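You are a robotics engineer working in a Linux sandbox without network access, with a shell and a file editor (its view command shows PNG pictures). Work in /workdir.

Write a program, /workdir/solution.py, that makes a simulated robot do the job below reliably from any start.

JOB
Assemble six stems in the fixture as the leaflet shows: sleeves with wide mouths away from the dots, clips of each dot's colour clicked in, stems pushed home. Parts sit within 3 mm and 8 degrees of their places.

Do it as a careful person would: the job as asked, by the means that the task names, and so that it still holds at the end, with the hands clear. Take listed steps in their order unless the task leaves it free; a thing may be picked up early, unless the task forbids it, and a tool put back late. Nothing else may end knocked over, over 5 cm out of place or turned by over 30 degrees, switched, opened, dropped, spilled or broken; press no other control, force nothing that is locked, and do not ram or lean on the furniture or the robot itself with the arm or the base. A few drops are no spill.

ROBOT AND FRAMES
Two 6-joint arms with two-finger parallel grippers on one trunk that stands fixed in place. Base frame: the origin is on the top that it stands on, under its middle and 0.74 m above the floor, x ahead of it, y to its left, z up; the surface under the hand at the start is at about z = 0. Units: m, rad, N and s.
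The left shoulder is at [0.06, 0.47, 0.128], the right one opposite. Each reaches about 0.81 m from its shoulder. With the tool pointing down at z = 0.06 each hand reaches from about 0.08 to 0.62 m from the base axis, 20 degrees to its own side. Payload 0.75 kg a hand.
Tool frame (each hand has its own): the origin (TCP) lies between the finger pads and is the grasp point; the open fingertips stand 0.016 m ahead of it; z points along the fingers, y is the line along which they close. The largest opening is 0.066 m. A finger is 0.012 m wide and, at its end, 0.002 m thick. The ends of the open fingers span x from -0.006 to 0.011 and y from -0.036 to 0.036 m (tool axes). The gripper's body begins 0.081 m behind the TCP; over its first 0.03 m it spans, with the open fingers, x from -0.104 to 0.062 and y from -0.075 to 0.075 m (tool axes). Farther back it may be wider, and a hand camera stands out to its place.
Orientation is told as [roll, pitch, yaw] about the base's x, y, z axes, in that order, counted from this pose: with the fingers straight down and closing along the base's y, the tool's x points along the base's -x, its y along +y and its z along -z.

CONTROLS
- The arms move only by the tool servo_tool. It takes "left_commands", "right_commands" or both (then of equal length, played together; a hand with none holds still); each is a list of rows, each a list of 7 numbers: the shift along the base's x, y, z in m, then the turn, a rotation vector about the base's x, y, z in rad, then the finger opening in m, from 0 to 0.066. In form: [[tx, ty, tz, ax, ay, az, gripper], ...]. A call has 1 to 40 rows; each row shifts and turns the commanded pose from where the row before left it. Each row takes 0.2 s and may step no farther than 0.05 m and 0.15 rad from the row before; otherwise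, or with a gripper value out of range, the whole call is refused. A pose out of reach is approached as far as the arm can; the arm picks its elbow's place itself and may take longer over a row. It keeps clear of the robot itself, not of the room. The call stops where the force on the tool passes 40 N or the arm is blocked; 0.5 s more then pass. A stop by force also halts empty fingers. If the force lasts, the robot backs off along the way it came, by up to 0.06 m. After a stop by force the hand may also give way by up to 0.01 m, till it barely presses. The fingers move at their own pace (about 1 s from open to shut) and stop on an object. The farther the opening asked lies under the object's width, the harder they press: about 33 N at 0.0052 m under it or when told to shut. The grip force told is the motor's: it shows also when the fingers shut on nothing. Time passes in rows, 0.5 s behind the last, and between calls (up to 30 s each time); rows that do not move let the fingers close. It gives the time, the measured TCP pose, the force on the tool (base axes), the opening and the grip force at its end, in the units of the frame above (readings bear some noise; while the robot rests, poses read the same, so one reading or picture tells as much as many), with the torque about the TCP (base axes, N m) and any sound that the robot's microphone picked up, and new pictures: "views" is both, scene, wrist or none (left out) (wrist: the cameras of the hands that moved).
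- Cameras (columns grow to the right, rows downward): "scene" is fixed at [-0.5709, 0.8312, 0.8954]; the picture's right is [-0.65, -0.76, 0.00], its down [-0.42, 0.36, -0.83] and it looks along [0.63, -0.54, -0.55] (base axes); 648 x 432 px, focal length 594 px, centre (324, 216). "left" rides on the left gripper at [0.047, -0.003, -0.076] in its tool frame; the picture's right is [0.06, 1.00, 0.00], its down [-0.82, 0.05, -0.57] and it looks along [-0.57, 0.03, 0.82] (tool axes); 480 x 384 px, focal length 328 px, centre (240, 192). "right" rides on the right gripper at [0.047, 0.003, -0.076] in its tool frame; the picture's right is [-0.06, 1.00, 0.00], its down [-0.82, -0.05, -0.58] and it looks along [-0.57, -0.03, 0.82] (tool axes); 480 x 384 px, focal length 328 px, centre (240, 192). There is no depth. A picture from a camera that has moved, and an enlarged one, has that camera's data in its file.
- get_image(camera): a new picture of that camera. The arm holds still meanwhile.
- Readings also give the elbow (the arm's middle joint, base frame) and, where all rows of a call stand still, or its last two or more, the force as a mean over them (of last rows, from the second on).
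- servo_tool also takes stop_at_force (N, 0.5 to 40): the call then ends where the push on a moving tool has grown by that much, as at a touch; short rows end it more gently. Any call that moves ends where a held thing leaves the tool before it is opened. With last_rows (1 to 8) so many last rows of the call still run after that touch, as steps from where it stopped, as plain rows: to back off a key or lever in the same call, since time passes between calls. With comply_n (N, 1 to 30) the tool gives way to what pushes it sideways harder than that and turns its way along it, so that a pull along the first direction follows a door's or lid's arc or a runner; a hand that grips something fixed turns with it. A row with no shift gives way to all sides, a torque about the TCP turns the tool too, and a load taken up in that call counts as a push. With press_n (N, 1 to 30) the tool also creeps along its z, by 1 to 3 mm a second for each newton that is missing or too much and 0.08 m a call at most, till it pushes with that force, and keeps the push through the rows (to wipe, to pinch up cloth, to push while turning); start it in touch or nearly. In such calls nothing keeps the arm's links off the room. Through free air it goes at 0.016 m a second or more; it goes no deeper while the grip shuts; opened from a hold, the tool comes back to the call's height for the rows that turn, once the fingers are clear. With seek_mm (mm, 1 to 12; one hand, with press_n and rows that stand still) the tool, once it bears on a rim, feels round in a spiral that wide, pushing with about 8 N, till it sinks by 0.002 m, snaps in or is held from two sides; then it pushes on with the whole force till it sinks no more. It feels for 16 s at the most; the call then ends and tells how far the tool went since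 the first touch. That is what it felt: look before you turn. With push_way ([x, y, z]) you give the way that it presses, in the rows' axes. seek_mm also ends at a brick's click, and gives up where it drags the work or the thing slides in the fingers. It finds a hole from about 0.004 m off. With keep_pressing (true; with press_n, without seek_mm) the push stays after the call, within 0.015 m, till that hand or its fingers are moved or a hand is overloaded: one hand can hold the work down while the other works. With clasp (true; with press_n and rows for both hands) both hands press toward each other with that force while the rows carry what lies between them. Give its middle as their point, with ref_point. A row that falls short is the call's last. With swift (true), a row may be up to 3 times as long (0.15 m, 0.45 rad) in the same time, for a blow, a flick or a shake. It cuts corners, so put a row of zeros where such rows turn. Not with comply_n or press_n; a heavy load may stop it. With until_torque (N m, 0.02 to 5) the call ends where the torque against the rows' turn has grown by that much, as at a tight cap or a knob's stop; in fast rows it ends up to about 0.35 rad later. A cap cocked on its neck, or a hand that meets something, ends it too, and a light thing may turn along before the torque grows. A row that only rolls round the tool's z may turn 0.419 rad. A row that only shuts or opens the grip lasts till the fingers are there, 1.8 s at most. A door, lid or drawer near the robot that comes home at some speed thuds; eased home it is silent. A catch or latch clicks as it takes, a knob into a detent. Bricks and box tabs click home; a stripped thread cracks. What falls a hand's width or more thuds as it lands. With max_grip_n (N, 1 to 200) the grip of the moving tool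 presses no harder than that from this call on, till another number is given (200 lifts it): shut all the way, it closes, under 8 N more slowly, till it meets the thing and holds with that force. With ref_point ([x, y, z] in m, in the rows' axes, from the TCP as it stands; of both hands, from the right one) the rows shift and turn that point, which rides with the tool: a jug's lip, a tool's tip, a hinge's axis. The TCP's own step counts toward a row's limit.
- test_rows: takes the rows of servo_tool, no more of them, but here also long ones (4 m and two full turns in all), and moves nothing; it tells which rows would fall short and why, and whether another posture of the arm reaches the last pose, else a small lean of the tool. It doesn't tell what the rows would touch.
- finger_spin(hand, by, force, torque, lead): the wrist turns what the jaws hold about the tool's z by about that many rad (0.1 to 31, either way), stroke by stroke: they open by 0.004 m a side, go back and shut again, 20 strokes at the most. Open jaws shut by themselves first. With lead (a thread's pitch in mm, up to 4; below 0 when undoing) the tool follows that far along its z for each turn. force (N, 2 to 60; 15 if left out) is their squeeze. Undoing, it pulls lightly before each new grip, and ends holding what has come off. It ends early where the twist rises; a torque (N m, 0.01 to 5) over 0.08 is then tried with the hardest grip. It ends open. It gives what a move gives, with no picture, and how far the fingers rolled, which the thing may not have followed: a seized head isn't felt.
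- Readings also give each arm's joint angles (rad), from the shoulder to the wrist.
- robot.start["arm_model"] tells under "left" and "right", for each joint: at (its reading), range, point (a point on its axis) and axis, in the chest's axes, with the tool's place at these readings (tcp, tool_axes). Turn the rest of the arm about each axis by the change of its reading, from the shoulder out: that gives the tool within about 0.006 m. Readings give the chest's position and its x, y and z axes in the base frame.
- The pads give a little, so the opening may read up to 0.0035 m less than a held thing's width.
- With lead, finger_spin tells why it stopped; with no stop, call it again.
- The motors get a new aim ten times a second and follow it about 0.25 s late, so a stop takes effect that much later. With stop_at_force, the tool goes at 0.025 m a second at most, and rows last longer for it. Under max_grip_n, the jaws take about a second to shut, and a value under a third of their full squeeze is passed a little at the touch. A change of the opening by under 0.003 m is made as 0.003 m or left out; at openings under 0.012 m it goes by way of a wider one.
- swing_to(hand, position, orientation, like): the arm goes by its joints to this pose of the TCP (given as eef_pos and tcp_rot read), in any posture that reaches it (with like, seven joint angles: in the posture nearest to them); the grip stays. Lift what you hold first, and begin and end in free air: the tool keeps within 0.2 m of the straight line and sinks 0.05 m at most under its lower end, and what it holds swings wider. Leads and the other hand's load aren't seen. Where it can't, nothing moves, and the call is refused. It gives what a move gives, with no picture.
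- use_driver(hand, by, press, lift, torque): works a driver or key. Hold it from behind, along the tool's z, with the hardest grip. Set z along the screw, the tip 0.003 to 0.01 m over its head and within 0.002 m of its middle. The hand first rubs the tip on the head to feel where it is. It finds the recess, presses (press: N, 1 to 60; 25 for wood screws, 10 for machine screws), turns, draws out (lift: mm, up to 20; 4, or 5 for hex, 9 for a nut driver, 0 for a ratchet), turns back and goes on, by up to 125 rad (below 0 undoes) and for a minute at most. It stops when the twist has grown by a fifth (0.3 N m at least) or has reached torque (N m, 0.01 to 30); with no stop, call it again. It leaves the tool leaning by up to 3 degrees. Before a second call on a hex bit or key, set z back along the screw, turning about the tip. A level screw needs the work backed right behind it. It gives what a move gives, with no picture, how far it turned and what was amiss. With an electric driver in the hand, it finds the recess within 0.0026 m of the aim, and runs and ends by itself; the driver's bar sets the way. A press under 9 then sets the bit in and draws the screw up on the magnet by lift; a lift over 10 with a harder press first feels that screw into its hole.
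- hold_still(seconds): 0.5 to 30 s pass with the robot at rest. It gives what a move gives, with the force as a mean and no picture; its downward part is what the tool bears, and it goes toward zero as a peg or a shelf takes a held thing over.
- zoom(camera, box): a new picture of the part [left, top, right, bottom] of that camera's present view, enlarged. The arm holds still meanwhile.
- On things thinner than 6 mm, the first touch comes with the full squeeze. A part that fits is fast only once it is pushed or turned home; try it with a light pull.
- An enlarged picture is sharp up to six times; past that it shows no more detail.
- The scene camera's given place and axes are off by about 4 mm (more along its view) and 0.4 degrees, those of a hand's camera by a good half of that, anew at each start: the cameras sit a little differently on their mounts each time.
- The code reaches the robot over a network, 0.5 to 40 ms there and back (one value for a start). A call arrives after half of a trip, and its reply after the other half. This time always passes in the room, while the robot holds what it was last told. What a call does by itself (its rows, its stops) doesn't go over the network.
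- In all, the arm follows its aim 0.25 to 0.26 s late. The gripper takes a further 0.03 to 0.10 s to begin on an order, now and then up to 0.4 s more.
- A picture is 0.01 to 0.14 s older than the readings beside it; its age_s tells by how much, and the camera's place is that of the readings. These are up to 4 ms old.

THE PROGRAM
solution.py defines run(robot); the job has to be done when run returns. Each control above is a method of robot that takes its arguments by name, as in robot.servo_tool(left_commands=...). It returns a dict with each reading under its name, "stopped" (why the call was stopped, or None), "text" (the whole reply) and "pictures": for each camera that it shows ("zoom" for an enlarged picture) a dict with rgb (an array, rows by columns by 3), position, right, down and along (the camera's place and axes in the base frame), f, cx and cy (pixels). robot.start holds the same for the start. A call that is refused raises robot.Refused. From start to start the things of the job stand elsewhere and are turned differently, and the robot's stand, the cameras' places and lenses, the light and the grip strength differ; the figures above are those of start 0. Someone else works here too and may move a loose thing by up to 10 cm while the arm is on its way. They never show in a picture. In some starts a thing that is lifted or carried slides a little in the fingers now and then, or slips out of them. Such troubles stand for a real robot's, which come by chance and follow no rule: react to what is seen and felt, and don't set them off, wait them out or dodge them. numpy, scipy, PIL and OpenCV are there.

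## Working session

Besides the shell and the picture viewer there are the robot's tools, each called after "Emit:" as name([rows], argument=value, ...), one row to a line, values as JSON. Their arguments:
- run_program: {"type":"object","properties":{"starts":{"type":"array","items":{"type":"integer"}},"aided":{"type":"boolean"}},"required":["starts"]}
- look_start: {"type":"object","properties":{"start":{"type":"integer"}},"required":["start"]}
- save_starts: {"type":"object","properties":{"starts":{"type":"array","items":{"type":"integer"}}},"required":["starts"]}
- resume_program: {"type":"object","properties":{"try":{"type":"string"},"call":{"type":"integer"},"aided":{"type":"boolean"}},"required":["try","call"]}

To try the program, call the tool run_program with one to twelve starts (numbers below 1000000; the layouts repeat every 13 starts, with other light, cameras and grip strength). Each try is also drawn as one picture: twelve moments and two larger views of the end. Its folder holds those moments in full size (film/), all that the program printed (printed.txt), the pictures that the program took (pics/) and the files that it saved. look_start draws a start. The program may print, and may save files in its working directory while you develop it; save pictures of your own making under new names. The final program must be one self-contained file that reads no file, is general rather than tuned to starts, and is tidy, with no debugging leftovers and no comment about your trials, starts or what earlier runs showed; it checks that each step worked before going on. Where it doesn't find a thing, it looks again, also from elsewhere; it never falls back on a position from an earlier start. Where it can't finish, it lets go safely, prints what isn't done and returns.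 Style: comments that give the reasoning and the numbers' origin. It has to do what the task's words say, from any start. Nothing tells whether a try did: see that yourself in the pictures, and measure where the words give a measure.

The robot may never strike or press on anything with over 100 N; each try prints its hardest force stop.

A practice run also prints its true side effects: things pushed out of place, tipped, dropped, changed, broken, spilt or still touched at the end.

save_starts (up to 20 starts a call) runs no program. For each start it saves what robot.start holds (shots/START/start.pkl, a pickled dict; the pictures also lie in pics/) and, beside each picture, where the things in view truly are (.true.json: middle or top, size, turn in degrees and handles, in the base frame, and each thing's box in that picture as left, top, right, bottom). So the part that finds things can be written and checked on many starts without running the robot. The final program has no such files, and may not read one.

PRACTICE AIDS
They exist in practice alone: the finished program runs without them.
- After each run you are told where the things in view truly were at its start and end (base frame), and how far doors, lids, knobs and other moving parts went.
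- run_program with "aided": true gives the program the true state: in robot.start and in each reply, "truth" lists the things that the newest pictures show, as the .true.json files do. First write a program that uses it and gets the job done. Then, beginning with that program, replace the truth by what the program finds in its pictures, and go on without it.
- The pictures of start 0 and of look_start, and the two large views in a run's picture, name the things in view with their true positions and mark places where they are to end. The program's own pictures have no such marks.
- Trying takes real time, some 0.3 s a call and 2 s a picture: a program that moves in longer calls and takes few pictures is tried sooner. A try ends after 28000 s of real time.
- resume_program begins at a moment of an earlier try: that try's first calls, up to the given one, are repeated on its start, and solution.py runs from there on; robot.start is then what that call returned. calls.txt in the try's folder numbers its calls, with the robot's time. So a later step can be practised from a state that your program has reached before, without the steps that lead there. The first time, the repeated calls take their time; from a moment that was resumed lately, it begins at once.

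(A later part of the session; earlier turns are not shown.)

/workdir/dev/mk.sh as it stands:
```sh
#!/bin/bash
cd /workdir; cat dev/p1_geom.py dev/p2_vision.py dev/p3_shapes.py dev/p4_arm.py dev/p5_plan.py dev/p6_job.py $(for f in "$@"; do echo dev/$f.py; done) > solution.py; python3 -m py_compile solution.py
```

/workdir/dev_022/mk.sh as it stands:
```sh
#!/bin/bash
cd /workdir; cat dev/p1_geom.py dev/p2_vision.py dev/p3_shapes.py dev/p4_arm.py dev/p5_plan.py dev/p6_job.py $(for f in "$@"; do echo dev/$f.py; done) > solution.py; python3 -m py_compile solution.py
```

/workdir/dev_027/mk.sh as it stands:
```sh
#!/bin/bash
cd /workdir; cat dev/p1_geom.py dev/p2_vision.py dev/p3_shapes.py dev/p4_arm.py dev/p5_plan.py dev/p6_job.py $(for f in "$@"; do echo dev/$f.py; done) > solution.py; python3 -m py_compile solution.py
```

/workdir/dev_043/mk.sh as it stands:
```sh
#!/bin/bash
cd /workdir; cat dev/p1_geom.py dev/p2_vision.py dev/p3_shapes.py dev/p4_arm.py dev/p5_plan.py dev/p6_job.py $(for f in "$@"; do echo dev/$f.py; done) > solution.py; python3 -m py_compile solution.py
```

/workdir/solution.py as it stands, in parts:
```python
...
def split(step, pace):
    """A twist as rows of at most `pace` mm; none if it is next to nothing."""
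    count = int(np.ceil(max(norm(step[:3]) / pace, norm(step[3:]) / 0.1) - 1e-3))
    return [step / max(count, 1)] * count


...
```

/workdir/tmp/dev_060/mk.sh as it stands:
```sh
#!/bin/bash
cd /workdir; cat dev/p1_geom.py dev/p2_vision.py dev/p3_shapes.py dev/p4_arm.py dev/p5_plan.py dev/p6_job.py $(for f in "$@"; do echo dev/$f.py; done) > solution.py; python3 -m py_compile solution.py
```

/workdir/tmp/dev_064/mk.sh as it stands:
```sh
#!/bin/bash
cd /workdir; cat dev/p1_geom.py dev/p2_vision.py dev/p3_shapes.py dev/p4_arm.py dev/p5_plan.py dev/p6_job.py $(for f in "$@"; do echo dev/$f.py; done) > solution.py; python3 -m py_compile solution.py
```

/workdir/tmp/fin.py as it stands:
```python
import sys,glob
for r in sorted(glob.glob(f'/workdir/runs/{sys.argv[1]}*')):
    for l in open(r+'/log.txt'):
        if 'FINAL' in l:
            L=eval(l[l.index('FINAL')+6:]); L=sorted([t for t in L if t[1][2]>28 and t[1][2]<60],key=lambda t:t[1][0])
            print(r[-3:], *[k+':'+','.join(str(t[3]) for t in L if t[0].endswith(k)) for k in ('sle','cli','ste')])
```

Emit:
run_program(starts=[245,246,247,248,249,250,251,252,253,254,255,256], aided=true)

```text
start 245: the program ran to its end; ended at 1293 s after 835 calls; force stops 0; side effects: none; picture: runs/075_start245/film.png
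truly, at the start (base frame, m): large grey sleeve middle [0.286, -0.317, 0.013], turned -89.0 degrees; thick orange stem middle [0.12, 0.106, 0.006], turned -109.0 degrees; large grey sleeve middle [0.424, -0.494, 0.013], turned 14.0 degrees; thick orange stem middle [0.139, 0.348, 0.006], turned -1.0 degrees; large grey sleeve middle [0.314, -0.17, 0.013], turned 106.0 degrees; thick orange stem middle [0.298, 0.337, 0.006], turned -89.0 degrees; large grey sleeve middle [0.412, -0.265, 0.013], turned -111.0 degrees; thick orange stem middle [0.376, 0.203, 0.006], turned -83.0 degrees; large grey sleeve middle [0.112, -0.124, 0.013], turned -170.0 degrees; thick orange stem middle [0.489, 0.347, 0.006], turned -96.0 degrees; large grey sleeve middle [0.538, -0.356, 0.013], turned -140.0 degrees; thick orange stem middle [0.439, 0.307, 0.006], turned -91.0 degrees; clip board middle [0.202, -0.318, 0.008], turned -89.0 degrees; cordless inspection lamp middle [0.051, 0.739, 0.238], turned -145.0 degrees
truly, at the end (base frame, m): large grey sleeve middle [0.291, 0.001, 0.043], turned -90.0 degrees; thick orange stem middle [0.195, -0.031, 0.04], turned -90.0 degrees; large grey sleeve middle [0.244, 0.001, 0.043], turned -90.0 degrees; thick orange stem middle [0.436, -0.032, 0.04], turned -90.0 degrees; large grey sleeve middle [0.387, 0.001, 0.043], turned -90.0 degrees; thick orange stem middle [0.244, -0.031, 0.04], turned -90.0 degrees; large grey sleeve middle [0.339, 0.001, 0.043], turned -90.0 degrees; thick orange stem middle [0.29, -0.031, 0.04], turned -90.0 degrees; large grey sleeve middle [0.195, 0.001, 0.043], turned -90.0 degrees; thick orange stem middle [0.386, -0.032, 0.04], turned -90.0 degrees; large grey sleeve middle [0.436, 0.001, 0.043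], turned -90.0 degrees; thick orange stem middle [0.34, -0.031, 0.04], turned -90.0 degrees; red clip middle [0.436, -0.002, 0.055], turned -90.0 degrees; blue clip middle [0.244, -0.002, 0.055], turned -89.0 degrees; red clip middle [0.195, -0.002, 0.055], turned -89.0 degrees; clip board middle [0.202, -0.318, 0.008], turned -89.0 degrees
Bay 5: the stem has slipped out.
All six stems are assembled.

start 246: the program ran to its end; ended at 1369 s after 904 calls; force stops 0; side effects: none; picture: runs/075_start246/film.png
truly, at the start (base frame, m): large grey sleeve middle [0.16, 0.09, 0.013], turned 22.0 degrees; thick orange stem middle [0.232, 0.296, 0.006], turned -92.0 degrees; large grey sleeve middle [0.21, -0.442, 0.013], turned -69.0 degrees; thick orange stem middle [0.286, 0.333, 0.006], turned -87.0 degrees; large grey sleeve middle [0.442, -0.167, 0.013], turned 39.0 degrees; thick orange stem middle [0.131, 0.272, 0.006], turned -109.0 degrees; large grey sleeve middle [0.382, -0.389, 0.013], turned 80.0 degrees; thick orange stem middle [0.342, 0.347, 0.006], turned -94.0 degrees; large grey sleeve middle [0.515, -0.35, 0.013], turned 2.0 degrees; thick orange stem middle [0.419, 0.236, 0.006], turned -90.0 degrees; large grey sleeve middle [0.479, -0.439, 0.013], turned -148.0 degrees; thick orange stem middle [0.55, 0.423, 0.006], turned -7.0 degrees; cordless inspection lamp middle [0.101, 0.739, 0.238], turned -145.0 degrees; cordless inspection lamp switch middle [0.104, 0.654, 0.032], slid to -0.0 (shut 0.0, open 0.002); clip board middle [0.146, -0.231, 0.008], turned -73.0 degrees
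truly, at the end (base frame, m): large grey sleeve middle [0.246, 0.001, 0.043], turned -90.0 degrees; thick orange stem middle [0.246, -0.031, 0.04], turned -90.0 degrees; large grey sleeve middle [0.485, 0.001, 0.043], turned -90.0 degrees; thick orange stem middle [0.294, -0.031, 0.04], turned -90.0 degrees; large grey sleeve middle [0.294, 0.001, 0.043], turned -90.0 degrees; thick orange stem middle [0.486, -0.032, 0.04], turned -90.0 degrees; large grey sleeve middle [0.437, 0.001, 0.043], turned -90.0 degrees; thick orange stem middle [0.437, -0.031, 0.04], turned -90.0 degrees; large grey sleeve middle [0.342, 0.001, 0.043], turned -90.0 degrees; thick orange stem middle [0.342, -0.031, 0.04], turned -90.0 degrees; large grey sleeve middle [0.39, 0.001, 0.043], turned -90.0 degrees; thick orange stem middle [0.389, -0.031, 0.04], turned -90.0 degrees; red clip middle [0.246, -0.002, 0.055], turned -92.0 degrees; blue clip middle [0.294, -0.002, 0.055], turned -91.0 degrees; red clip middle [0.485, -0.002, 0.055], turned -92.0 degrees; clip board middle [0.146, -0.231, 0.008], turned -73.0 degrees
truly, parts that move: cordless inspection lamp switch slides from 0 (shut) to 2 (open) mm: -0 at the start, -0 to -0 on the way, -0 at the end
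Bay 1: the sleeve is caught on the posts.
Bay 1: the sleeve has turned in the fingers.
Bay 1: the sleeve is caught on the posts.
Bay 1: the sleeve is caught on the posts.
All six stems are assembled.

start 247: the program ran to its end; ended at 1171 s after 777 calls; force stops 0; side effects: none; picture: runs/075_start247/film.png
truly, at the start (base frame, m): large grey sleeve middle [0.15, -0.043, 0.013], turned -97.0 degrees; thick orange stem middle [0.12, 0.244, 0.006], turned -117.0 degrees; large grey sleeve middle [0.324, -0.347, 0.013], turned 94.0 degrees; thick orange stem middle [0.29, 0.396, 0.006], turned -93.0 degrees; large grey sleeve middle [0.423, -0.181, 0.013], turned 158.0 degrees; thick orange stem middle [0.339, 0.298, 0.006], turned -86.0 degrees; large grey sleeve middle [0.09, -0.271, 0.013], turned 151.0 degrees; thick orange stem middle [0.388, 0.274, 0.006], turned -94.0 degrees; large grey sleeve middle [0.515, -0.309, 0.013], turned -99.0 degrees; thick orange stem middle [0.432, 0.308, 0.006], turned -90.0 degrees; large grey sleeve middle [0.434, -0.407, 0.013], turned -80.0 degrees; thick orange stem middle [0.557, 0.338, 0.006], turned 38.0 degrees; clip board middle [0.25, -0.259, 0.008], turned -93.0 degrees; cordless inspection lamp middle [0.101, 0.739, 0.238], turned -145.0 degrees; cordless inspection lamp switch middle [0.104, 0.654, 0.032], slid to -0.0 (shut 0.0, open 0.002)
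truly, at the end (base frame, m): large grey sleeve middle [0.246, 0.001, 0.043], turned -90.0 degrees; thick orange stem middle [0.389, -0.031, 0.04], turned -90.0 degrees; large grey sleeve middle [0.389, 0.001, 0.043], turned -90.0 degrees; thick orange stem middle [0.438, -0.032, 0.04], turned -90.0 degrees; thick orange stem middle [0.342, -0.031, 0.04], turned -90.0 degrees; large grey sleeve middle [0.294, 0.001, 0.043], turned -90.0 degrees; thick orange stem middle [0.293, -0.031, 0.04], turned -90.0 degrees; large grey sleeve middle [0.341, 0.001, 0.043], turned -90.0 degrees; thick orange stem middle [0.245, -0.031, 0.04], turned -90.0 degrees; red clip middle [0.246, -0.002, 0.055], turned -90.0 degrees; blue clip middle [0.294, -0.002, 0.055], turned -90.0 degrees; red clip middle [0.486, -0.002, 0.055], turned -90.0 degrees; clip board middle [0.25, -0.259, 0.008], turned -93.0 degrees; cordless inspection lamp middle [0.101, 0.739, 0.238], turned -145.0 degrees; cordless inspection lamp switch middle [0.104, 0.654, 0.032], slid to -0.0 (shut 0.0, open 0.002)
truly, parts that move: cordless inspection lamp switch slides from 0 (shut) to 2 (open) mm: -0 at the start, -0 to -0 on the way, -0 at the end
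Bay 1: the sleeve is caught on the posts.
All six stems are assembled.

start 248: the program ran to its end; ended at 1196 s after 789 calls; force stops 0; side effects: none; picture: runs/075_start248/film.png
truly, at the start (base frame, m): large grey sleeve middle [0.074, -0.227, 0.013], turned -80.0 degrees; thick orange stem middle [0.154, 0.187, 0.006], turned 85.0 degrees; large grey sleeve middle [0.488, -0.247, 0.013], turned 178.0 degrees; thick orange stem middle [0.256, 0.203, 0.006], turned -73.0 degrees; large grey sleeve middle [0.308, -0.311, 0.013], turned 91.0 degrees; thick orange stem middle [0.324, 0.309, 0.006], turned -88.0 degrees; large grey sleeve middle [0.451, -0.364, 0.013], turned -81.0 degrees; thick orange stem middle [0.372, 0.349, 0.006], turned -86.0 degrees; large grey sleeve middle [0.455, -0.14, 0.013], turned -10.0 degrees; thick orange stem middle [0.42, 0.225, 0.006], turned -92.0 degrees; large grey sleeve middle [0.246, -0.498, 0.013], turned -120.0 degrees; thick orange stem middle [0.598, 0.341, 0.006], turned -114.0 degrees; green clip middle [0.236, -0.336, 0.02], turned -92.0 degrees; blue clip middle [0.237, -0.298, 0.02], turned -92.0 degrees; green clip middle [0.234, -0.374, 0.02], turned -92.0 degrees; clip board middle [0.238, -0.279, 0.008], turned -92.0 degrees
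truly, at the end (base frame, m): large grey sleeve middle [0.486, 0.001, 0.043], turned -90.0 degrees; thick orange stem middle [0.244, -0.031, 0.04], turned -90.0 degrees; large grey sleeve middle [0.342, 0.001, 0.043], turned -90.0 degrees; thick orange stem middle [0.294, -0.031, 0.04], turned -90.0 degrees; large grey sleeve middle [0.437, 0.001, 0.043], turned -90.0 degrees; thick orange stem middle [0.436, -0.031, 0.04], turned -90.0 degrees; large grey sleeve middle [0.39, 0.001, 0.043], turned -90.0 degrees; thick orange stem middle [0.389, -0.032, 0.04], turned -90.0 degrees; large grey sleeve middle [0.245, 0.001, 0.043], turned -90.0 degrees; thick orange stem middle [0.341, -0.031, 0.04], turned -90.0 degrees; large grey sleeve middle [0.294, 0.001, 0.043], turned -90.0 degrees; thick orange stem middle [0.486, -0.032, 0.04], turned -90.0 degrees; red clip middle [0.486, -0.002, 0.055], turned -90.0 degrees; green clip middle [0.342, -0.002, 0.055], turned -87.0 degrees; blue clip middle [0.294, -0.002, 0.055], turned -91.0 degrees; green clip middle [0.437, -0.002, 0.055], turned -92.0 degrees
All six stems are assembled.

start 249: the program ran to its end; ended at 1306 s after 842 calls; force stops 0; side effects: none; picture: runs/075_start249/film.png
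truly, at the start (base frame, m): large grey sleeve middle [0.073, -0.16, 0.013], turned 55.0 degrees; thick orange stem middle [0.043, 0.183, 0.006], turned -173.0 degrees; large grey sleeve middle [0.438, -0.38, 0.013], turned 99.0 degrees; thick orange stem middle [0.231, 0.299, 0.006], turned -88.0 degrees; large grey sleeve middle [0.361, -0.236, 0.013], turned 166.0 degrees; thick orange stem middle [0.272, 0.311, 0.006], turned -92.0 degrees; large grey sleeve middle [0.269, -0.23, 0.013], turned -86.0 degrees; thick orange stem middle [0.335, 0.272, 0.006], turned -91.0 degrees; large grey sleeve middle [0.3, -0.131, 0.013], turned 11.0 degrees; thick orange stem middle [0.174, 0.379, 0.006], turned -92.0 degrees; large grey sleeve middle [0.307, -0.378, 0.013], turned 96.0 degrees; thick orange stem middle [0.519, 0.357, 0.006], turned 52.0 degrees; red clip middle [0.208, -0.199, 0.02], turned -91.0 degrees; blue clip middle [0.207, -0.275, 0.02], turned -91.0 degrees; blue clip middle [0.206, -0.313, 0.02], turned -91.0 degrees; red clip middle [0.207, -0.237, 0.02], turned -91.0 degrees
truly, at the end (base frame, m): large grey sleeve middle [0.243, 0.001, 0.043], turned -90.0 degrees; thick orange stem middle [0.196, -0.031, 0.04], turned -90.0 degrees; large grey sleeve middle [0.34, 0.001, 0.043], turned -90.0 degrees; thick orange stem middle [0.242, -0.031, 0.04], turned -90.0 degrees; large grey sleeve middle [0.435, 0.001, 0.043], turned -90.0 degrees; thick orange stem middle [0.291, -0.031, 0.04], turned -90.0 degrees; large grey sleeve middle [0.387, 0.001, 0.043], turned -90.0 degrees; thick orange stem middle [0.386, -0.031, 0.04], turned -90.0 degrees; large grey sleeve middle [0.195, 0.001, 0.043], turned -90.0 degrees; thick orange stem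 middle [0.435, -0.031, 0.04], turned -90.0 degrees; large grey sleeve middle [0.292, 0.001, 0.043], turned -90.0 degrees; thick orange stem middle [0.34, -0.031, 0.04], turned -90.0 degrees; red clip middle [0.195, -0.002, 0.055], turned -90.0 degrees; blue clip middle [0.34, -0.002, 0.055], turned -91.0 degrees; green clip middle [0.292, -0.002, 0.055], turned -90.0 degrees; blue clip middle [0.243, -0.002, 0.055], turned -91.0 degrees
All six stems are assembled.

start 250: the program ran to its end; ended at 1367 s after 886 calls; force stops 0; side effects: none; picture: runs/075_start250/film.png
truly, at the start (base frame, m): large grey sleeve middle [0.507, -0.415, 0.013], turned -106.0 degrees; thick orange stem middle [0.267, 0.216, 0.006], turned -79.0 degrees; large grey sleeve middle [0.286, -0.46, 0.013], turned 99.0 degrees; thick orange stem middle [0.106, 0.294, 0.006], turned -112.0 degrees; large grey sleeve middle [0.368, -0.251, 0.013], turned -110.0 degrees; thick orange stem middle [0.325, 0.276, 0.006], turned -88.0 degrees; large grey sleeve middle [0.409, -0.4, 0.013], turned -53.0 degrees; thick orange stem middle [0.38, 0.224, 0.006], turned -85.0 degrees; large grey sleeve middle [0.638, -0.296, 0.013], turned -16.0 degrees; thick orange stem middle [0.447, 0.332, 0.006], turned -94.0 degrees; large grey sleeve middle [0.444, -0.264, 0.013], turned -91.0 degrees; thick orange stem middle [0.64, 0.338, 0.006], turned -54.0 degrees; clip board middle [0.147, -0.288, 0.008], turned -70.0 degrees
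truly, at the end (base frame, m): large grey sleeve middle [0.294, 0.001, 0.043], turned -90.0 degrees; thick orange stem middle [0.244, -0.031, 0.04], turned -90.0 degrees; large grey sleeve middle [0.245, 0.001, 0.043], turned -90.0 degrees; thick orange stem middle [0.436, -0.031, 0.04], turned -90.0 degrees; large grey sleeve middle [0.437, 0.001, 0.043], turned -90.0 degrees; thick orange stem middle [0.484, -0.031, 0.04], turned -90.0 degrees; large grey sleeve middle [0.341, 0.001, 0.043], turned -90.0 degrees; thick orange stem middle [0.39, -0.031, 0.04], turned -90.0 degrees; large grey sleeve middle [0.485, 0.001, 0.043], turned -90.0 degrees; thick orange stem middle [0.294, -0.031, 0.04], turned -90.0 degrees; large grey sleeve middle [0.39, 0.001, 0.043], turned -90.0 degrees; thick orange stem middle [0.34, -0.031, 0.04], turned -90.0 degrees; red clip middle [0.245, -0.002, 0.055], turned -92.0 degrees; blue clip middle [0.294, -0.002, 0.055], turned -89.0 degrees; green clip middle [0.341, -0.002, 0.055], turned -92.0 degrees; blue clip middle [0.39, -0.002, 0.055], turned -92.0 degrees
All six stems are assembled.

start 251: the program ran to its end; ended at 1200 s after 792 calls; force stops 0; side effects: none; picture: runs/075_start251/film.png
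truly, at the start (base frame, m): large grey sleeve middle [0.272, -0.191, 0.013], turned -84.0 degrees; thick orange stem middle [0.206, 0.293, 0.006], turned -91.0 degrees; large grey sleeve middle [0.0, -0.272, 0.013], turned 98.0 degrees; thick orange stem middle [0.245, 0.304, 0.006], turned -90.0 degrees; large grey sleeve middle [0.494, -0.407, 0.013], turned 162.0 degrees; thick orange stem middle [0.097, 0.195, 0.006], turned 129.0 degrees; large grey sleeve middle [0.405, -0.497, 0.013], turned -14.0 degrees; thick orange stem middle [0.312, 0.252, 0.006], turned -93.0 degrees; large grey sleeve middle [0.389, -0.231, 0.013], turned -32.0 degrees; thick orange stem middle [0.374, 0.32, 0.006], turned -95.0 degrees; large grey sleeve middle [0.294, -0.335, 0.013], turned 179.0 degrees; thick orange stem middle [0.483, 0.374, 0.006], turned 114.0 degrees; clip board middle [0.178, -0.273, 0.008], turned -93.0 degrees
truly, at the end (base frame, m): large grey sleeve middle [0.388, 0.001, 0.043], turned -90.0 degrees; thick orange stem middle [0.435, -0.032, 0.04], turned -90.0 degrees; large grey sleeve middle [0.435, 0.001, 0.043], turned -90.0 degrees; thick orange stem middle [0.196, -0.031, 0.04], turned -90.0 degrees; large grey sleeve middle [0.292, 0.001, 0.043], turned -90.0 degrees; thick orange stem middle [0.242, -0.031, 0.04], turned -90.0 degrees; large grey sleeve middle [0.243, 0.001, 0.043], turned -90.0 degrees; thick orange stem middle [0.387, -0.031, 0.04], turned -90.0 degrees; large grey sleeve middle [0.338, 0.001, 0.043], turned -90.0 degrees; thick orange stem middle [0.338, -0.031, 0.04], turned -90.0 degrees; large grey sleeve middle [0.196, 0.001, 0.043], turned -90.0 degrees; thick orange stem middle [0.291, -0.031, 0.04], turned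 -90.0 degrees; red clip middle [0.435, -0.002, 0.055], turned -89.0 degrees; blue clip middle [0.338, -0.002, 0.055], turned -90.0 degrees; green clip middle [0.388, -0.002, 0.055], turned -90.0 degrees; blue clip middle [0.243, -0.002, 0.055], turned -89.0 degrees
All six stems are assembled.

start 252: the program ran to its end; ended at 1159 s after 765 calls; force stops 0; side effects: none; picture: runs/075_start252/film.png
truly, at the start (base frame, m): large grey sleeve middle [0.366, -0.23, 0.013], turned -104.0 degrees; thick orange stem middle [0.153, 0.221, 0.006], turned -61.0 degrees; large grey sleeve middle [0.311, -0.489, 0.013], turned 24.0 degrees; thick orange stem middle [0.271, 0.249, 0.006], turned -100.0 degrees; large grey sleeve middle [0.263, -0.361, 0.013], turned 73.0 degrees; thick orange stem middle [0.551, 0.349, 0.006], turned 43.0 degrees; large grey sleeve middle [0.333, -0.357, 0.013], turned -93.0 degrees; thick orange stem middle [0.335, 0.223, 0.006], turned -96.0 degrees; large grey sleeve middle [0.458, -0.407, 0.013], turned 95.0 degrees; thick orange stem middle [0.391, 0.304, 0.006], turned -87.0 degrees; large grey sleeve middle [0.497, -0.279, 0.013], turned 176.0 degrees; thick orange stem middle [0.43, 0.306, 0.006], turned -90.0 degrees; clip board middle [0.17, -0.258, 0.008], turned -100.0 degrees; cordless inspection lamp middle [0.051, 0.739, 0.238], turned -145.0 degrees
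truly, at the end (base frame, m): large grey sleeve middle [0.435, 0.001, 0.043], turned -90.0 degrees; thick orange stem middle [0.435, -0.032, 0.04], turned -90.0 degrees; large grey sleeve middle [0.29, 0.001, 0.043], turned -90.0 degrees; thick orange stem middle [0.195, -0.031, 0.04], turned -90.0 degrees; large grey sleeve middle [0.244, 0.001, 0.043], turned -90.0 degrees; thick orange stem middle [0.244, -0.031, 0.04], turned -90.0 degrees; large grey sleeve middle [0.339, 0.001, 0.043], turned -90.0 degrees; thick orange stem middle [0.338, -0.031, 0.04], turned -90.0 degrees; large grey sleeve middle [0.387, 0.001, 0.043], turned -90.0 degrees; thick orange stem middle [0.29, -0.031, 0.04], turned -90.0 degrees; large grey sleeve middle [0.196, 0.001, 0.043], turned -90.0 degrees; thick orange stem middle [0.388, -0.032, 0.04], turned -90.0 degrees; red clip middle [0.196, -0.002, 0.055], turned -90.0 degrees; blue clip middle [0.244, -0.002, 0.055], turned -90.0 degrees; red clip middle [0.435, -0.002, 0.055], turned -90.0 degrees; clip board middle [0.17, -0.258, 0.008], turned -100.0 degrees
All six stems are assembled.

start 253: the program ran to its end; ended at 1400 s after 894 calls; force stops 0; side effects: none; picture: runs/075_start253/film.png
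truly, at the start (base frame, m): large grey sleeve middle [0.097, -0.259, 0.013], turned -104.0 degrees; thick orange stem middle [0.121, 0.318, 0.006], turned -147.0 degrees; large grey sleeve middle [0.241, -0.484, 0.013], turned 41.0 degrees; thick orange stem middle [0.143, 0.177, 0.006], turned 8.0 degrees; large grey sleeve middle [0.084, -0.012, 0.013], turned -95.0 degrees; thick orange stem middle [0.29, 0.297, 0.006], turned -91.0 degrees; large grey sleeve middle [0.327, -0.377, 0.013], turned 5.0 degrees; thick orange stem middle [0.34, 0.246, 0.006], turned -83.0 degrees; large grey sleeve middle [0.6, -0.349, 0.013], turned 52.0 degrees; thick orange stem middle [0.385, 0.297, 0.006], turned -89.0 degrees; large grey sleeve middle [0.419, -0.268, 0.013], turned 85.0 degrees; thick orange stem middle [0.453, 0.243, 0.006], turned -90.0 degrees; cordless inspection lamp middle [0.051, 0.739, 0.238], turned -145.0 degrees; clip board middle [0.215, -0.249, 0.008], turned -88.0 degrees
truly, at the end (base frame, m): large grey sleeve middle [0.388, 0.001, 0.043], turned -90.0 degrees; thick orange stem middle [0.435, -0.031, 0.04], turned -90.0 degrees; large grey sleeve middle [0.436, 0.001, 0.043], turned -90.0 degrees; thick orange stem middle [0.388, -0.032, 0.04], turned -90.0 degrees; large grey sleeve middle [0.196, 0.001, 0.043], turned -90.0 degrees; thick orange stem middle [0.34, -0.031, 0.04], turned -90.0 degrees; large grey sleeve middle [0.291, 0.001, 0.043], turned -90.0 degrees; thick orange stem middle [0.243, -0.031, 0.04], turned -90.0 degrees; large grey sleeve middle [0.242, 0.001, 0.043], turned -90.0 degrees; thick orange stem middle [0.291, -0.031, 0.04], turned -90.0 degrees; large grey sleeve middle [0.34, 0.001, 0.043], turned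 -90.0 degrees; thick orange stem middle [0.196, -0.031, 0.04], turned -90.0 degrees; red clip middle [0.196, -0.002, 0.055], turned -89.0 degrees; blue clip middle [0.34, -0.002, 0.055], turned -90.0 degrees; blue clip middle [0.242, -0.002, 0.055], turned -90.0 degrees; green clip middle [0.291, -0.002, 0.055], turned -90.0 degrees
All six stems are assembled.

start 254: the program ran to its end; ended at 1223 s after 812 calls; force stops 0; side effects: none; picture: runs/075_start254/film.png
truly, at the start (base frame, m): large grey sleeve middle [0.34, -0.191, 0.013], turned -87.0 degrees; thick orange stem middle [0.214, 0.333, 0.006], turned -96.0 degrees; large grey sleeve middle [0.303, -0.414, 0.013], turned 54.0 degrees; thick orange stem middle [0.147, 0.191, 0.006], turned -98.0 degrees; large grey sleeve middle [0.426, -0.428, 0.013], turned 1.0 degrees; thick orange stem middle [0.292, 0.357, 0.006], turned -86.0 degrees; large grey sleeve middle [-0.004, -0.236, 0.013], turned 74.0 degrees; thick orange stem middle [0.34, 0.399, 0.006], turned -94.0 degrees; large grey sleeve middle [0.432, -0.166, 0.013], turned -64.0 degrees; thick orange stem middle [0.385, 0.297, 0.006], turned -89.0 degrees; large grey sleeve middle [0.473, -0.281, 0.013], turned -168.0 degrees; thick orange stem middle [0.489, 0.413, 0.006], turned -91.0 degrees; red clip middle [0.211, -0.206, 0.02], turned -96.0 degrees; blue clip middle [0.202, -0.281, 0.02], turned -96.0 degrees; green clip middle [0.194, -0.357, 0.02], turned -96.0 degrees; blue clip middle [0.198, -0.319, 0.02], turned -96.0 degrees
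truly, at the end (base frame, m): large grey sleeve middle [0.388, 0.001, 0.043], turned -90.0 degrees; thick orange stem middle [0.436, -0.031, 0.04], turned -90.0 degrees; large grey sleeve middle [0.291, 0.001, 0.043], turned -90.0 degrees; thick orange stem middle [0.195, -0.031, 0.04], turned -90.0 degrees; large grey sleeve middle [0.244, 0.001, 0.043], turned -90.0 degrees; thick orange stem middle [0.389, -0.031, 0.04], turned -90.0 degrees; large grey sleeve middle [0.435, 0.001, 0.043], turned -90.0 degrees; thick orange stem middle [0.34, -0.031, 0.04], turned -90.0 degrees; large grey sleeve middle [0.196, 0.001, 0.043], turned -90.0 degrees; thick orange stem middle [0.292, -0.031, 0.04], turned -90.0 degrees; large grey sleeve middle [0.34, 0.001, 0.043], turned -90.0 degrees; thick orange stem middle [0.242, -0.031, 0.04], turned -90.0 degrees; red clip middle [0.435, -0.002, 0.055], turned -88.0 degrees; blue clip middle [0.34, -0.002, 0.055], turned -90.0 degrees; green clip middle [0.388, -0.002, 0.055], turned -91.0 degrees; blue clip middle [0.244, -0.002, 0.055], turned -92.0 degrees
Bay 4: the left arm did not get there.
All six stems are assembled.

start 255: the program ran to its end; ended at 1266 s after 790 calls; force stops 0; side effects: none; picture: runs/075_start255/film.png
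truly, at the start (base frame, m): large grey sleeve middle [0.124, -0.053, 0.013], turned -92.0 degrees; thick orange stem middle [0.063, 0.258, 0.006], turned 161.0 degrees; large grey sleeve middle [0.513, -0.408, 0.013], turned 169.0 degrees; thick orange stem middle [0.483, 0.341, 0.006], turned 94.0 degrees; large grey sleeve middle [0.233, -0.137, 0.013], turned 1.0 degrees; thick orange stem middle [0.258, 0.307, 0.006], turned 86.0 degrees; large grey sleeve middle [0.412, -0.297, 0.013], turned -10.0 degrees; thick orange stem middle [0.352, 0.381, 0.006], turned -80.0 degrees; large grey sleeve middle [0.365, -0.173, 0.013], turned 132.0 degrees; thick orange stem middle [0.242, 0.121, 0.006], turned -167.0 degrees; large grey sleeve middle [-0.014, -0.213, 0.013], turned -111.0 degrees; thick orange stem middle [0.421, 0.288, 0.006], turned -90.0 degrees; clip board middle [0.211, -0.293, 0.008], turned -87.0 degrees; cordless inspection lamp middle [0.051, 0.739, 0.238], turned -145.0 degrees
truly, at the end (base frame, m): large grey sleeve middle [0.243, 0.001, 0.043], turned -90.0 degrees; thick orange stem middle [0.29, -0.031, 0.04], turned -90.0 degrees; large grey sleeve middle [0.34, 0.001, 0.043], turned -90.0 degrees; thick orange stem middle [0.243, -0.031, 0.04], turned -90.0 degrees; large grey sleeve middle [0.195, 0.001, 0.043], turned -90.0 degrees; thick orange stem middle [0.388, -0.032, 0.04], turned -90.0 degrees; large grey sleeve middle [0.292, 0.001, 0.043], turned -90.0 degrees; thick orange stem middle [0.436, -0.032, 0.04], turned -90.0 degrees; large grey sleeve middle [0.388, 0.001, 0.043], turned -90.0 degrees; thick orange stem middle [0.195, -0.031, 0.04], turned -90.0 degrees; large grey sleeve middle [0.436, 0.001, 0.043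], turned -90.0 degrees; thick orange stem middle [0.34, -0.031, 0.04], turned -90.0 degrees; red clip middle [0.436, -0.002, 0.055], turned -90.0 degrees; blue clip middle [0.243, -0.002, 0.055], turned -92.0 degrees; red clip middle [0.195, -0.002, 0.055], turned -91.0 degrees; clip board middle [0.211, -0.293, 0.008], turned -87.0 degrees
Bay 3: the right arm did not get there.
All six stems are assembled.

start 256: the program ran to its end; ended at 1162 s after 755 calls; force stops 0; side effects: none; picture: runs/075_start256/film.png
truly, at the start (base frame, m): large grey sleeve middle [0.327, -0.224, 0.013], turned -85.0 degrees; thick orange stem middle [0.268, 0.287, 0.006], turned -93.0 degrees; large grey sleeve middle [0.478, -0.308, 0.013], turned 92.0 degrees; thick orange stem middle [0.078, 0.176, 0.006], turned -110.0 degrees; large grey sleeve middle [0.433, -0.175, 0.013], turned 3.0 degrees; thick orange stem middle [0.338, 0.295, 0.006], turned -75.0 degrees; large grey sleeve middle [0.069, -0.139, 0.013], turned -172.0 degrees; thick orange stem middle [0.287, 0.117, 0.006], turned -169.0 degrees; large grey sleeve middle [0.581, -0.301, 0.013], turned -158.0 degrees; thick orange stem middle [0.457, 0.25, 0.006], turned -83.0 degrees; large grey sleeve middle [0.493, -0.45, 0.013], turned -60.0 degrees; thick orange stem middle [0.564, 0.396, 0.006], turned -67.0 degrees; clip board middle [0.25, -0.268, 0.008], turned -93.0 degrees; cordless inspection lamp middle [0.101, 0.739, 0.238], turned -145.0 degrees
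truly, at the end (base frame, m): large grey sleeve middle [0.486, 0.001, 0.043], turned -90.0 degrees; thick orange stem middle [0.292, -0.031, 0.04], turned -90.0 degrees; large grey sleeve middle [0.437, 0.001, 0.043], turned -90.0 degrees; thick orange stem middle [0.486, -0.032, 0.04], turned -90.0 degrees; large grey sleeve middle [0.389, 0.001, 0.043], turned -90.0 degrees; thick orange stem middle [0.436, -0.031, 0.04], turned -90.0 degrees; large grey sleeve middle [0.245, 0.001, 0.043], turned -90.0 degrees; thick orange stem middle [0.244, -0.031, 0.04], turned -90.0 degrees; large grey sleeve middle [0.293, 0.001, 0.043], turned -90.0 degrees; thick orange stem middle [0.388, -0.031, 0.04], turned -90.0 degrees; large grey sleeve middle [0.342, 0.001, 0.043], turned -90.0 degrees; thick orange stem middle [0.341, -0.031, 0.04], turned -90.0 degrees; red clip middle [0.245, -0.002, 0.055], turned -90.0 degrees; blue clip middle [0.293, -0.002, 0.055], turned -91.0 degrees; red clip middle [0.486, -0.002, 0.055], turned -87.0 degrees; clip board middle [0.25, -0.268, 0.008], turned -93.0 degrees
All six stems are assembled.
```

```bash
cd /workdir; python3 tmp/fin.py 075 | cut -c1-200; for s in 254 255; do echo == $s; grep -v "match \|known\|TRUTH" runs/075_start$s/log.txt | grep -B9 -A3 "MISHAP" | cut -c1-190; done; grep -n "did not get there" -B32 dev/p4_arm.py
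```

```text
245 sle:0,0,0,0,0,0 cli:0,0,0,0 ste:0,0,0,0,0,0
246 sle:0,0,0,0,0,0 cli:0,0,0,0 ste:0,0,0,0,0,0
247 sle:0,0,0,0,0,0 cli:0,0,0,0 ste:0,0,0,0,0
248 sle:0,0,0,0,0,0 cli:0,0,0,0 ste:0,0,0,0,0,0
249 sle:0,0,0,0,0,0 cli:0,0,0,0 ste:0,0,0,0,0,0
250 sle:0,0,0,0,0,0 cli:0,0,0,0 ste:0,0,0,0,0,0
251 sle:0,0,0,0,0,0 cli:0,0,0,0 ste:0,0,0,0,0,0
252 sle:0,0,0,0,0,0 cli:0,0,0,0 ste:0,0,0,0,0,0
253 sle:0,0,0,0,0,0 cli:0,0,0,0 ste:0,0,0,0,0,0
254 sle:0,0,0,0,0,0 cli:0,0,0,0 ste:0,0,0,0,0,0
255 sle:0,0,0,0,0,0 cli:0,0,0,0 ste:0,0,0,0,0,0
256 sle:0,0,0,0,0,0 cli:0,0,0,0 ste:0,0,0,0,0,0
== 254
[617 958s]   l 10 [-20.9 239.3   0.4] g66  -> [273.6 311.5 113.3] F [4.7, -4.5, 0.5] w66.0 
[617 958s]   go (-41.6,316.5,90.0|0.0,0.0,-84.8) off [ 3.5 -2.   6.4]
[618 959s]   l 6 [-53.6  70.  -40.5] g66  -> [219.6 380.   77.1] F [3.7, -2.6, 0.6] w66.0 
[618 959s]   go (-94.9,385.1,55.0|0.0,-9.0,-96.0) off [ 0.3 -2.6  4.2]
[619 959s]   located (-101.2,327.0,5.4|-0.0,0.6,-96.1) score 0.82 hand (-94.5,382.7,60.7|0.1,-9.7,-96.0)
[620 961s]   l 4 [ -1.8  -2.5 -31.5] g66  -> [217.9 377.8  47.9] F [0.8, 0.9, 3.4] w66.0 
[620 961s]   go (-95.6,380.2,31.9|0.0,-9.0,-96.1) off [-1.  -0.2 -0.5]
[621 961s]   located (-101.1,327.3,5.4|0.0,0.4,-96.0) score 0.83 hand (-96.6,380.0,31.7|0.1,-9.1,-95.7)
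[622 962s]   l 4 [  1.1  -1.4 -13.7] g26  -> [217.7 377.8  46. ] F [0.0, -0.3, 2.6] w26.0 {'left hand out of reach, approached as far as the arm can': "row 2 (row 2: the arm would meet the r
[622 962s] MISHAP the left arm did not get there
[624 964s]   l 5 [ 4.3  5.2 47. ] g26  -> [217.1 385.1  87.8] F [-1.1, -0.8, -4.1] w26.0 
[624 964s]   go (-96.1,386.6,72.0|-0.2,-9.0,-95.8) off [-0.8  1.7 -0.7]
[624 964s]  CHOSE ('stem', '(26.0,395.5,5.5|0.0,0.0,-93.7)', 'left', 0.0, '(-48.3,0.0,-3.0|0.0,-12.0,0.0)', 'square')
== 255
[371 681s]   r 11 [ 102.  -283.1   -3.6] g66  -> [ 341.4 -274.3  111. ] F [6.2, 4.5, 0.9] w65.6 
[371 681s]   go (24.1,-277.8,89.4|-0.0,-0.1,35.0) off [-1.3 -0.2  5. ]
[372 686s]   r 20 [-126.6 -113.    -8.9] g66  -> [ 216.6 -387.   108.5] F [4.7, 0.9, 0.3] w65.6 
[372 686s]   go (-98.6,-378.4,90.0|-0.0,23.0,-87.6) off [0.9 0.5 5.5]
[373 686s]   located (-101.1,-352.1,20.0|0.2,0.0,-88.0) score 0.71 hand (-97.6,-377.9,95.7|-0.4,21.1,-87.2)
[374 688s]   r 5 [ -3.8  16.8 -50.6] g66  -> [ 212.7 -369.9   58.9] F [0.2, 0.1, 2.6] w65.6 
[374 688s]   go (-100.7,-361.9,47.6|0.0,23.0,-88.0) off [-0.2  1.  -1.2]
[375 688s]   located (-100.9,-352.0,20.0|0.4,0.0,-88.3) score 0.68 hand (-101.0,-361.0,46.2|-0.7,23.2,-88.5)
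[376 690s]   r 4 [ -0.    5.  -11.4] g24  -> [ 213.5 -369.7   55.6] F [1.3, -0.2, 2.3] w24.3 {'right hand out of reach, approached as far as the arm can': "row 3 (row 3: the arm would meet t
[376 690s] MISHAP the right arm did not get there
[378 691s]   r 5 [  5.1 -20.9  51.3] g24  -> [ 213.1 -388.9  101.5] F [0.5, 2.0, -4.5] w24.3 
[378 691s]   go (-99.1,-381.0,90.0|-0.6,23.2,-88.7) off [-1.5  1.5 -1. ]
[379 694s]   r 7 [ 99.3 -18.9   2.5] g66  -> [ 313.1 -408.6  105.1] F [-4.5, -2.4, -0.8] w65.6 
278-            self.lead -= self.q - before
279-            self.balked = "out of reach" in reply["text"]
280-            if self.balked:
281-                self.lead = np.clip(self.lead, -SLACK, SLACK)
282-            if reply["stopped"]:
283-                self.lead = np.zeros(6)
284-                self.check_grip()
285-                raise Mishap(f"the {self.side} arm was stopped")
286-
287-    def go(self, hand, pace=45.0, touching=False):
288-        """Move by the difference between where the hand is and this pose. A joint that turns
289-        back first gets its dead band on top, or the hand would swerve by several mm. In free
290-        air, what is then still missing is put down to gravity; in touch it is strain, which
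291-        the next move takes off again."""
292-        before, self.origin = self.q, self.hand
293-        q = self.joints_for(hand, before if norm(gap(self.hand, hand)[3:]) < 0.5 else None)
294-        if q is None:
295-            raise Mishap(f"the {self.side} arm can't reach")
296-        steps = self._steps(before, q, pace)
297-        first, last = self._chain(before)[1], self._chain(q)[1]
298-        going, ending = (np.linalg.solve(J, step) * len(steps) for J, step in ((first, steps[0]), (last, steps[-1])))
299-        # Friction grows with the weight's lever: 220 mm from the shoulder it is two thirds of that at 470 mm.
300-        slack = SLACK * min(1, 1 / 3 + abs(last[2, 1]) / 700)
301-        early = np.where(np.abs(going) > 0.002, np.sign(going) * slack, np.clip(self.lead, -slack, slack))
302-        late = np.where(np.abs(ending) > 0.02, np.sign(ending) * slack, early)
303-        # The arm trails its rows and a picture may be 0.14 s old, so still rows let it come to rest.
304-        still = np.zeros((1 + (pace > 20), 6))
305-        self._send([*split(first @ (early - self.lead), 25), *steps, *split(last @ (late - early), 25), *still])
306-        self.lead = q + late - self.q
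307-        if self.balked or not (touching or self.resting):
308-            self.lead = np.where(np.abs(self.q - before) > 0.005, late, np.clip(self.lead, -slack, slack))
309-        if norm(gap(self.hand, hand)[:3]) > (5 if self.balked and pace < 20 else 30):
310:            raise Mishap(f"the {self.side} arm did not get there")
```

```bash
cd /workdir; dev/mk.sh; wc solution.py; python3 - <<'E'
import ast,re,collections
src=open('solution.py').read(); t=ast.parse(src)
names=collections.Counter(re.findall(r'[A-Za-z_][A-Za-z_0-9]*', src))
defs=set()
for n in ast.walk(t):
    if isinstance(n,(ast.FunctionDef,ast.ClassDef)): defs.add(n.name)
    if isinstance(n,ast.Name) and isinstance(n.ctx,ast.Store): defs.add(n.id)
    if isinstance(n,ast.Attribute) and isinstance(n.ctx,ast.Store): defs.add(n.attr)
    if isinstance(n,ast.arg): defs.add(n.arg)
    if isinstance(n,ast.alias): defs.add(n.asname or n.name)
print('used once:',[d for d in defs if names[d]<2])
print('long lines', [(i+1,len(l)) for i,l in enumerate(src.split('\n')) if len(l)>135])
E
grep -n -i "truth\|open(\|pickle\|trial\|debug\|start [0-9]\|earlier run\|practice\|todo\|print(" solution.py; sed -n 1,20p solution.py; python3 -m pyflakes solution.py 2>&1 | head
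```

```text
  2122  14994 113214 solution.py
used once: []
long lines [(1021, 138), (1247, 149), (1692, 140), (1702, 137), (1827, 137)]
2088:                print(f"Bay {bay.number + 1}: {mishap}.")
2115:            print(f"Giving up: {error}.")
2118:        print(f"Not done: {', '.join(missing)}." if missing else "All six stems are assembled.")
"""Assembles six stems in their fixture: a sleeve into each cradle, a clip of the dot's colour
into the sleeve's pocket, and a stem through both.

The arms are soft, and their readings are off by more than the parts' play, so the hand cameras
guide all of it. Edge models of the things are matched to the pictures, and a Kalman filter turns
each match into a better idea of where the hand is. Every step is checked, by sight, by the width
of the grip or by ear, and is done again if it has failed."""

from collections import namedtuple
from contextlib import suppress
from copy import copy
from itertools import product

import cv2
import numpy as np
from scipy.linalg import block_diag
from scipy.spatial.transform import Rotation

# ----------------------------------------------------------------------------- poses
# Lengths are in mm throughout; only the calls to the robot use metres. A pose is a
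python3.13: No module named pyflakes
```

```bash
cd /workdir; cat dev/p4_arm.py | sed -n 1,178p
```

```text
# ----------------------------------------------------------------------------- the arms
# The hand's frame has the tool's axes, with its origin between the fingertips.

FINGERTIPS = shift(3.8, 0, 16)
MOUNTS = {      # the cameras in the hand's frame, from the robot's description
    "left": shift(43.2, -2.76, -91.5) @ turn(*np.array([-28.1, -26.43, 83.63]) * DEG),
    "right": shift(43.2, 2.76, -91.5) @ turn(*np.array([-26.86, -28.55, 90.23]) * DEG)}
JOINTS = [0, 1, 3, 4, 5, 6]     # of the seven readings; the third is a dummy
GIRTH = np.array([94, 50, 44, 38, 32, 26])      # radii round the forearm, from the elbow's housing on
SWING = (-1.13, 1.33)           # rad; beyond these test_rows says that the arm would meet the body

GAINS = np.array([80, 230, 230, 50, 50, 26]) * 1e3   # N mm / rad; the joints' stiffness
SLACK = np.array([4, 12, 8, 1.5, 3, 4]) * 1e-3      # rad; most of each joint's dead band, the arm stretched out

# The readings are off by several degrees and millimetres. A Kalman filter learns why from
# every picture of a known thing. Its parts, with their standard deviations beforehand:
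OFFSETS, SAG, WRIST, STAND, LOCAL = slice(0, 6), slice(6, 8), slice(8, 14), slice(14, 20), slice(20, 26)
DOUBT = np.r_[np.array([1.5, 1, 1, 2.5, 2.5, 2.5]) * DEG,    # each joint's zero
              np.array([1.0, 1.0]) * DEG,                    # shoulder and elbow at full stretch
              spread(2, 2, 2, 1, 1, 1),                      # the hand on its wrist
              spread(1, 1, 2, 0.1, 0.1, 0.1),                # the arm's base in the world
              spread(0.6, 0.6, 0.8, 0.15, 0.15, 0.15)]       # the rest, which varies with posture

ENOUGH = 0.45       # a thing that is there scores 0.55 or more, a chance fit under 0.4

Sighting = namedtuple("Sighting", "pose in_camera score whole merit state doubt")


class Mishap(Exception):
    """A step did not go as planned; it may be tried again."""


def hand_pose(x=0.0, y=0.0, z=0.0, yaw=0.0, pitch=0.0, roll=0.0):
    """Fingers down, the camera looking along `yaw`; a positive pitch tips its view down."""
    return shift(x, y, z) @ turn(z=yaw) @ turn(y=pitch) @ turn(x=roll) @ pose(DOWN)


def split(step, pace):
    """A twist as rows of at most `pace` mm; none if it is next to nothing."""
    count = int(np.ceil(max(norm(step[:3]) / pace, norm(step[3:]) / 0.1) - 1e-3))
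    return [step / max(count, 1)] * count


class Arm:
    def __init__(self, robot, side):
        self.robot, self.side = robot, side
        model, chest = robot.start["arm_model"][side], np.array(robot.start["chest position"])
        self.axes = np.array([np.array(model["axis"][j]) / norm(model["axis"][j]) for j in JOINTS])
        self.pivots = (np.array(model["point"])[JOINTS] + chest) * 1000
        self.limits = np.vstack([np.add(SWING, (-0.03, 0.03)), np.array(model["range"])[JOINTS[1:]]])
        self.home_q = np.array(model["at"])[JOINTS]
        self.home = axes_pose(model["tool_axes"], (np.array(model["tcp"]) + chest) * 1000)
        self.wrist = apply(inv(self.home @ FINGERTIPS), self.pivots[4])     # in the hand's frame
        self.mount = MOUNTS[side]
        self.lens = None                    # any whole picture of this camera
        self.base = np.eye(4)               # the robot's base frame in the world
        self.state, self.doubt = np.zeros(26), np.diag(DOUBT ** 2)
        self.opening = 66.0                 # as last ordered
        self.q = self.home_q
        self.lead = np.zeros(6)             # how far each joint's aim is ahead of the joint
        self.load = None                    # the part between the fingers,
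        self.held = self.grasp = None       # its pose in the hand's frame, how it was taken,
        self.troubles = 0                   # and the mishaps since
        self.sounds = ""
        self.balked = False                 # whether the last move was cut short by the robot's body
        self.bad_poses = []                 # of the hand, where something went wrong
        self._note(robot.start)
        self.origin = self.hand             # where the last move began

    # ---- where the hand is

    def _note(self, reply):
        side = self.side
        q = np.array(reply[side + "_joint angles"])[JOINTS]
        # What the model can't explain fades over about half a radian of joint travel.
        keep = np.ones(26)
        keep[LOCAL] = np.exp(-norm(q - self.q) / 0.6)
        self.state = self.state * keep
        self.doubt = self.doubt * np.outer(keep, keep) + np.diag((1 - keep ** 2) * DOUBT ** 2)
        self.q = q
        R = Rotation.from_euler("xyz", reply[side + "_tcp_rot"]).as_matrix() @ DOWN
        # The pose is read more finely than the joints, so the difference is carried along.
        self.finer = gap(self._chain(q)[0], pose(R, np.array(reply[side + "_eef_pos"]) * 1000))
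        self.width = reply[side + "_gripper_width"] * 1000
        self.force = self.base[:3, :3] @ reply[side + "_force"]

    def _chain(self, q):
        """The tool's pose in the base frame for these joint angles, and its Jacobian."""
        R, p, axes, pivots = np.eye(3), np.zeros(3), [], []
        for axis, pivot, angle in zip(self.axes, self.pivots, q - self.home_q):
            axes.append(R @ axis)
            pivots.append(R @ pivot + p)
            R = R @ cv2.Rodrigues(axis * angle)[0]
            p = pivots[-1] - R @ pivot
        tool = pose(R, p) @ self.home
        return tool, np.vstack([np.cross(axes, tool[:3, 3] - pivots).T, np.transpose(axes)])

    def _true(self, q, state):
        """The hand's pose in the world when the joints read q."""
        bent = q + state[OFFSETS]
        bent[1:3] -= state[SAG] * self._chain(q)[1][2, 1:3] / 600      # by the weight's lever
        tool = nudge(self._chain(bent)[0], self.finer)
        return nudge(untwist(state[STAND]) @ self.base @ tool @ FINGERTIPS @ untwist(state[WRIST]), state[LOCAL])

    @property
    def hand(self):
        return self._true(self.q, self.state)

    @property
    def camera(self):
        return self.hand @ self.mount

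    def forearm(self, q):
        """Points along it in the world, from the elbow (60 mm ahead of the shoulder and 300 mm
        above it when that joint reads 0) to the wrist."""
        swing = pose(None, self.pivots[1]) @ turn(z=q[0] * self.axes[0, 2])
        elbow = apply(swing @ turn(y=q[1]), (60, 0, 300))
        wrist = apply(self._chain(q)[0] @ FINGERTIPS, self.wrist)
        return apply(self.base, np.linspace(elbow, wrist, len(GIRTH)))

    def cramped(self, q):
        """Whether the controls would stop short of this posture. They keep the roots of the
        fingers about 105 mm from the front of the arm's own turret."""
        turret = apply(shift(*self.pivots[0, :2]) @ turn(z=q[0] * self.axes[0, 2]), (39, 0, 76))
        roots = apply(self._chain(q)[0] @ FINGERTIPS, [(-4, -39, -75), (-4, 39, -75)])
        return np.linalg.norm(roots - turret, axis=1).min() < 108

    def anchor(self, base, loose):
        """Move the world's origin: the robot's base frame lies at this pose in it, this surely."""
        self.base = base
        self.doubt[STAND, STAND] += np.diag(loose ** 2)

    def joints_for(self, hand, q=None):
        """The joint readings that put the hand at this pose, or None. The search starts at q,
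        or else with the elbow up and the wrist's last joint in mid range."""
        if q is None:
            here = apply(inv(self.base) @ hand, self.wrist) - self.pivots[1]
            q = np.array([np.arctan2(here[1], here[0]) * self.axes[0, 2], 0.3, 1.5, 0, 1.35, 0])
            if not SWING[0] - 0.15 < q[0] < SWING[1] + 0.15:
                return None
            q[5] = twist(inv(self._true(q, self.state)) @ hand)[5] * np.sign(self.axes[5] @ self.home[:3, 2])
        for _ in range(25):
            error = gap(inv(self.base) @ self._true(q, self.state) @ inv(FINGERTIPS), inv(self.base) @ hand @ inv(FINGERTIPS))
            if norm(error[:3]) < 0.03 and norm(error[3:]) < 2e-4:
                q = np.r_[q[:5], np.angle(np.exp(1j * q[5]))]
                return q if (q > self.limits[:, 0]).all() and (q < self.limits[:, 1]).all() else None
            step = np.linalg.solve(self._chain(q + self.state[OFFSETS])[1], error)
            q = q + step / max(1, np.abs(step).max() / 0.4)
            if q[2] < 0.1:      # the elbow is straight: out of reach
                return None
        return None

    # ---- looking

    def picture(self, point=None):
        """The camera's whole view, or enlarged about a point as if that were 100 mm away."""
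        if point is None:
            picture = Picture(self.robot.get_image(camera=self.side)["pictures"][self.side])
        else:
            point = apply(inv(self.camera), point)
            half = self.lens.size / 2 / np.clip(point[2] / 100, 1.1, 5)
            middle = np.clip(self.lens.project(point), half, self.lens.size - half)
            box = [int(round(edge)) for edge in (*(middle - half), *(middle + half))]
            picture = Picture(self.robot.zoom(camera=self.side, box=box)["pictures"]["zoom"])
        for polygon in finger_shadows(self.width):
            picture.cover(apply(inv(self.mount), polygon))
        return picture

    def find_mount(self):
        """The camera sits a little differently each time; the open fingers show how."""
        picture = self.lens = Picture(self.robot.get_image(camera=self.side)["pictures"][self.side])
        match = Match(picture, finger_shape(self.width), inv(MOUNTS[self.side]),
                      np.diag(spread(2.5, 2, 3, 0.3, 0.3, 0.3) ** 2))
        if match.score > 0.6:
            self.mount = inv(match.pose)
        return match.score > 0.6
```

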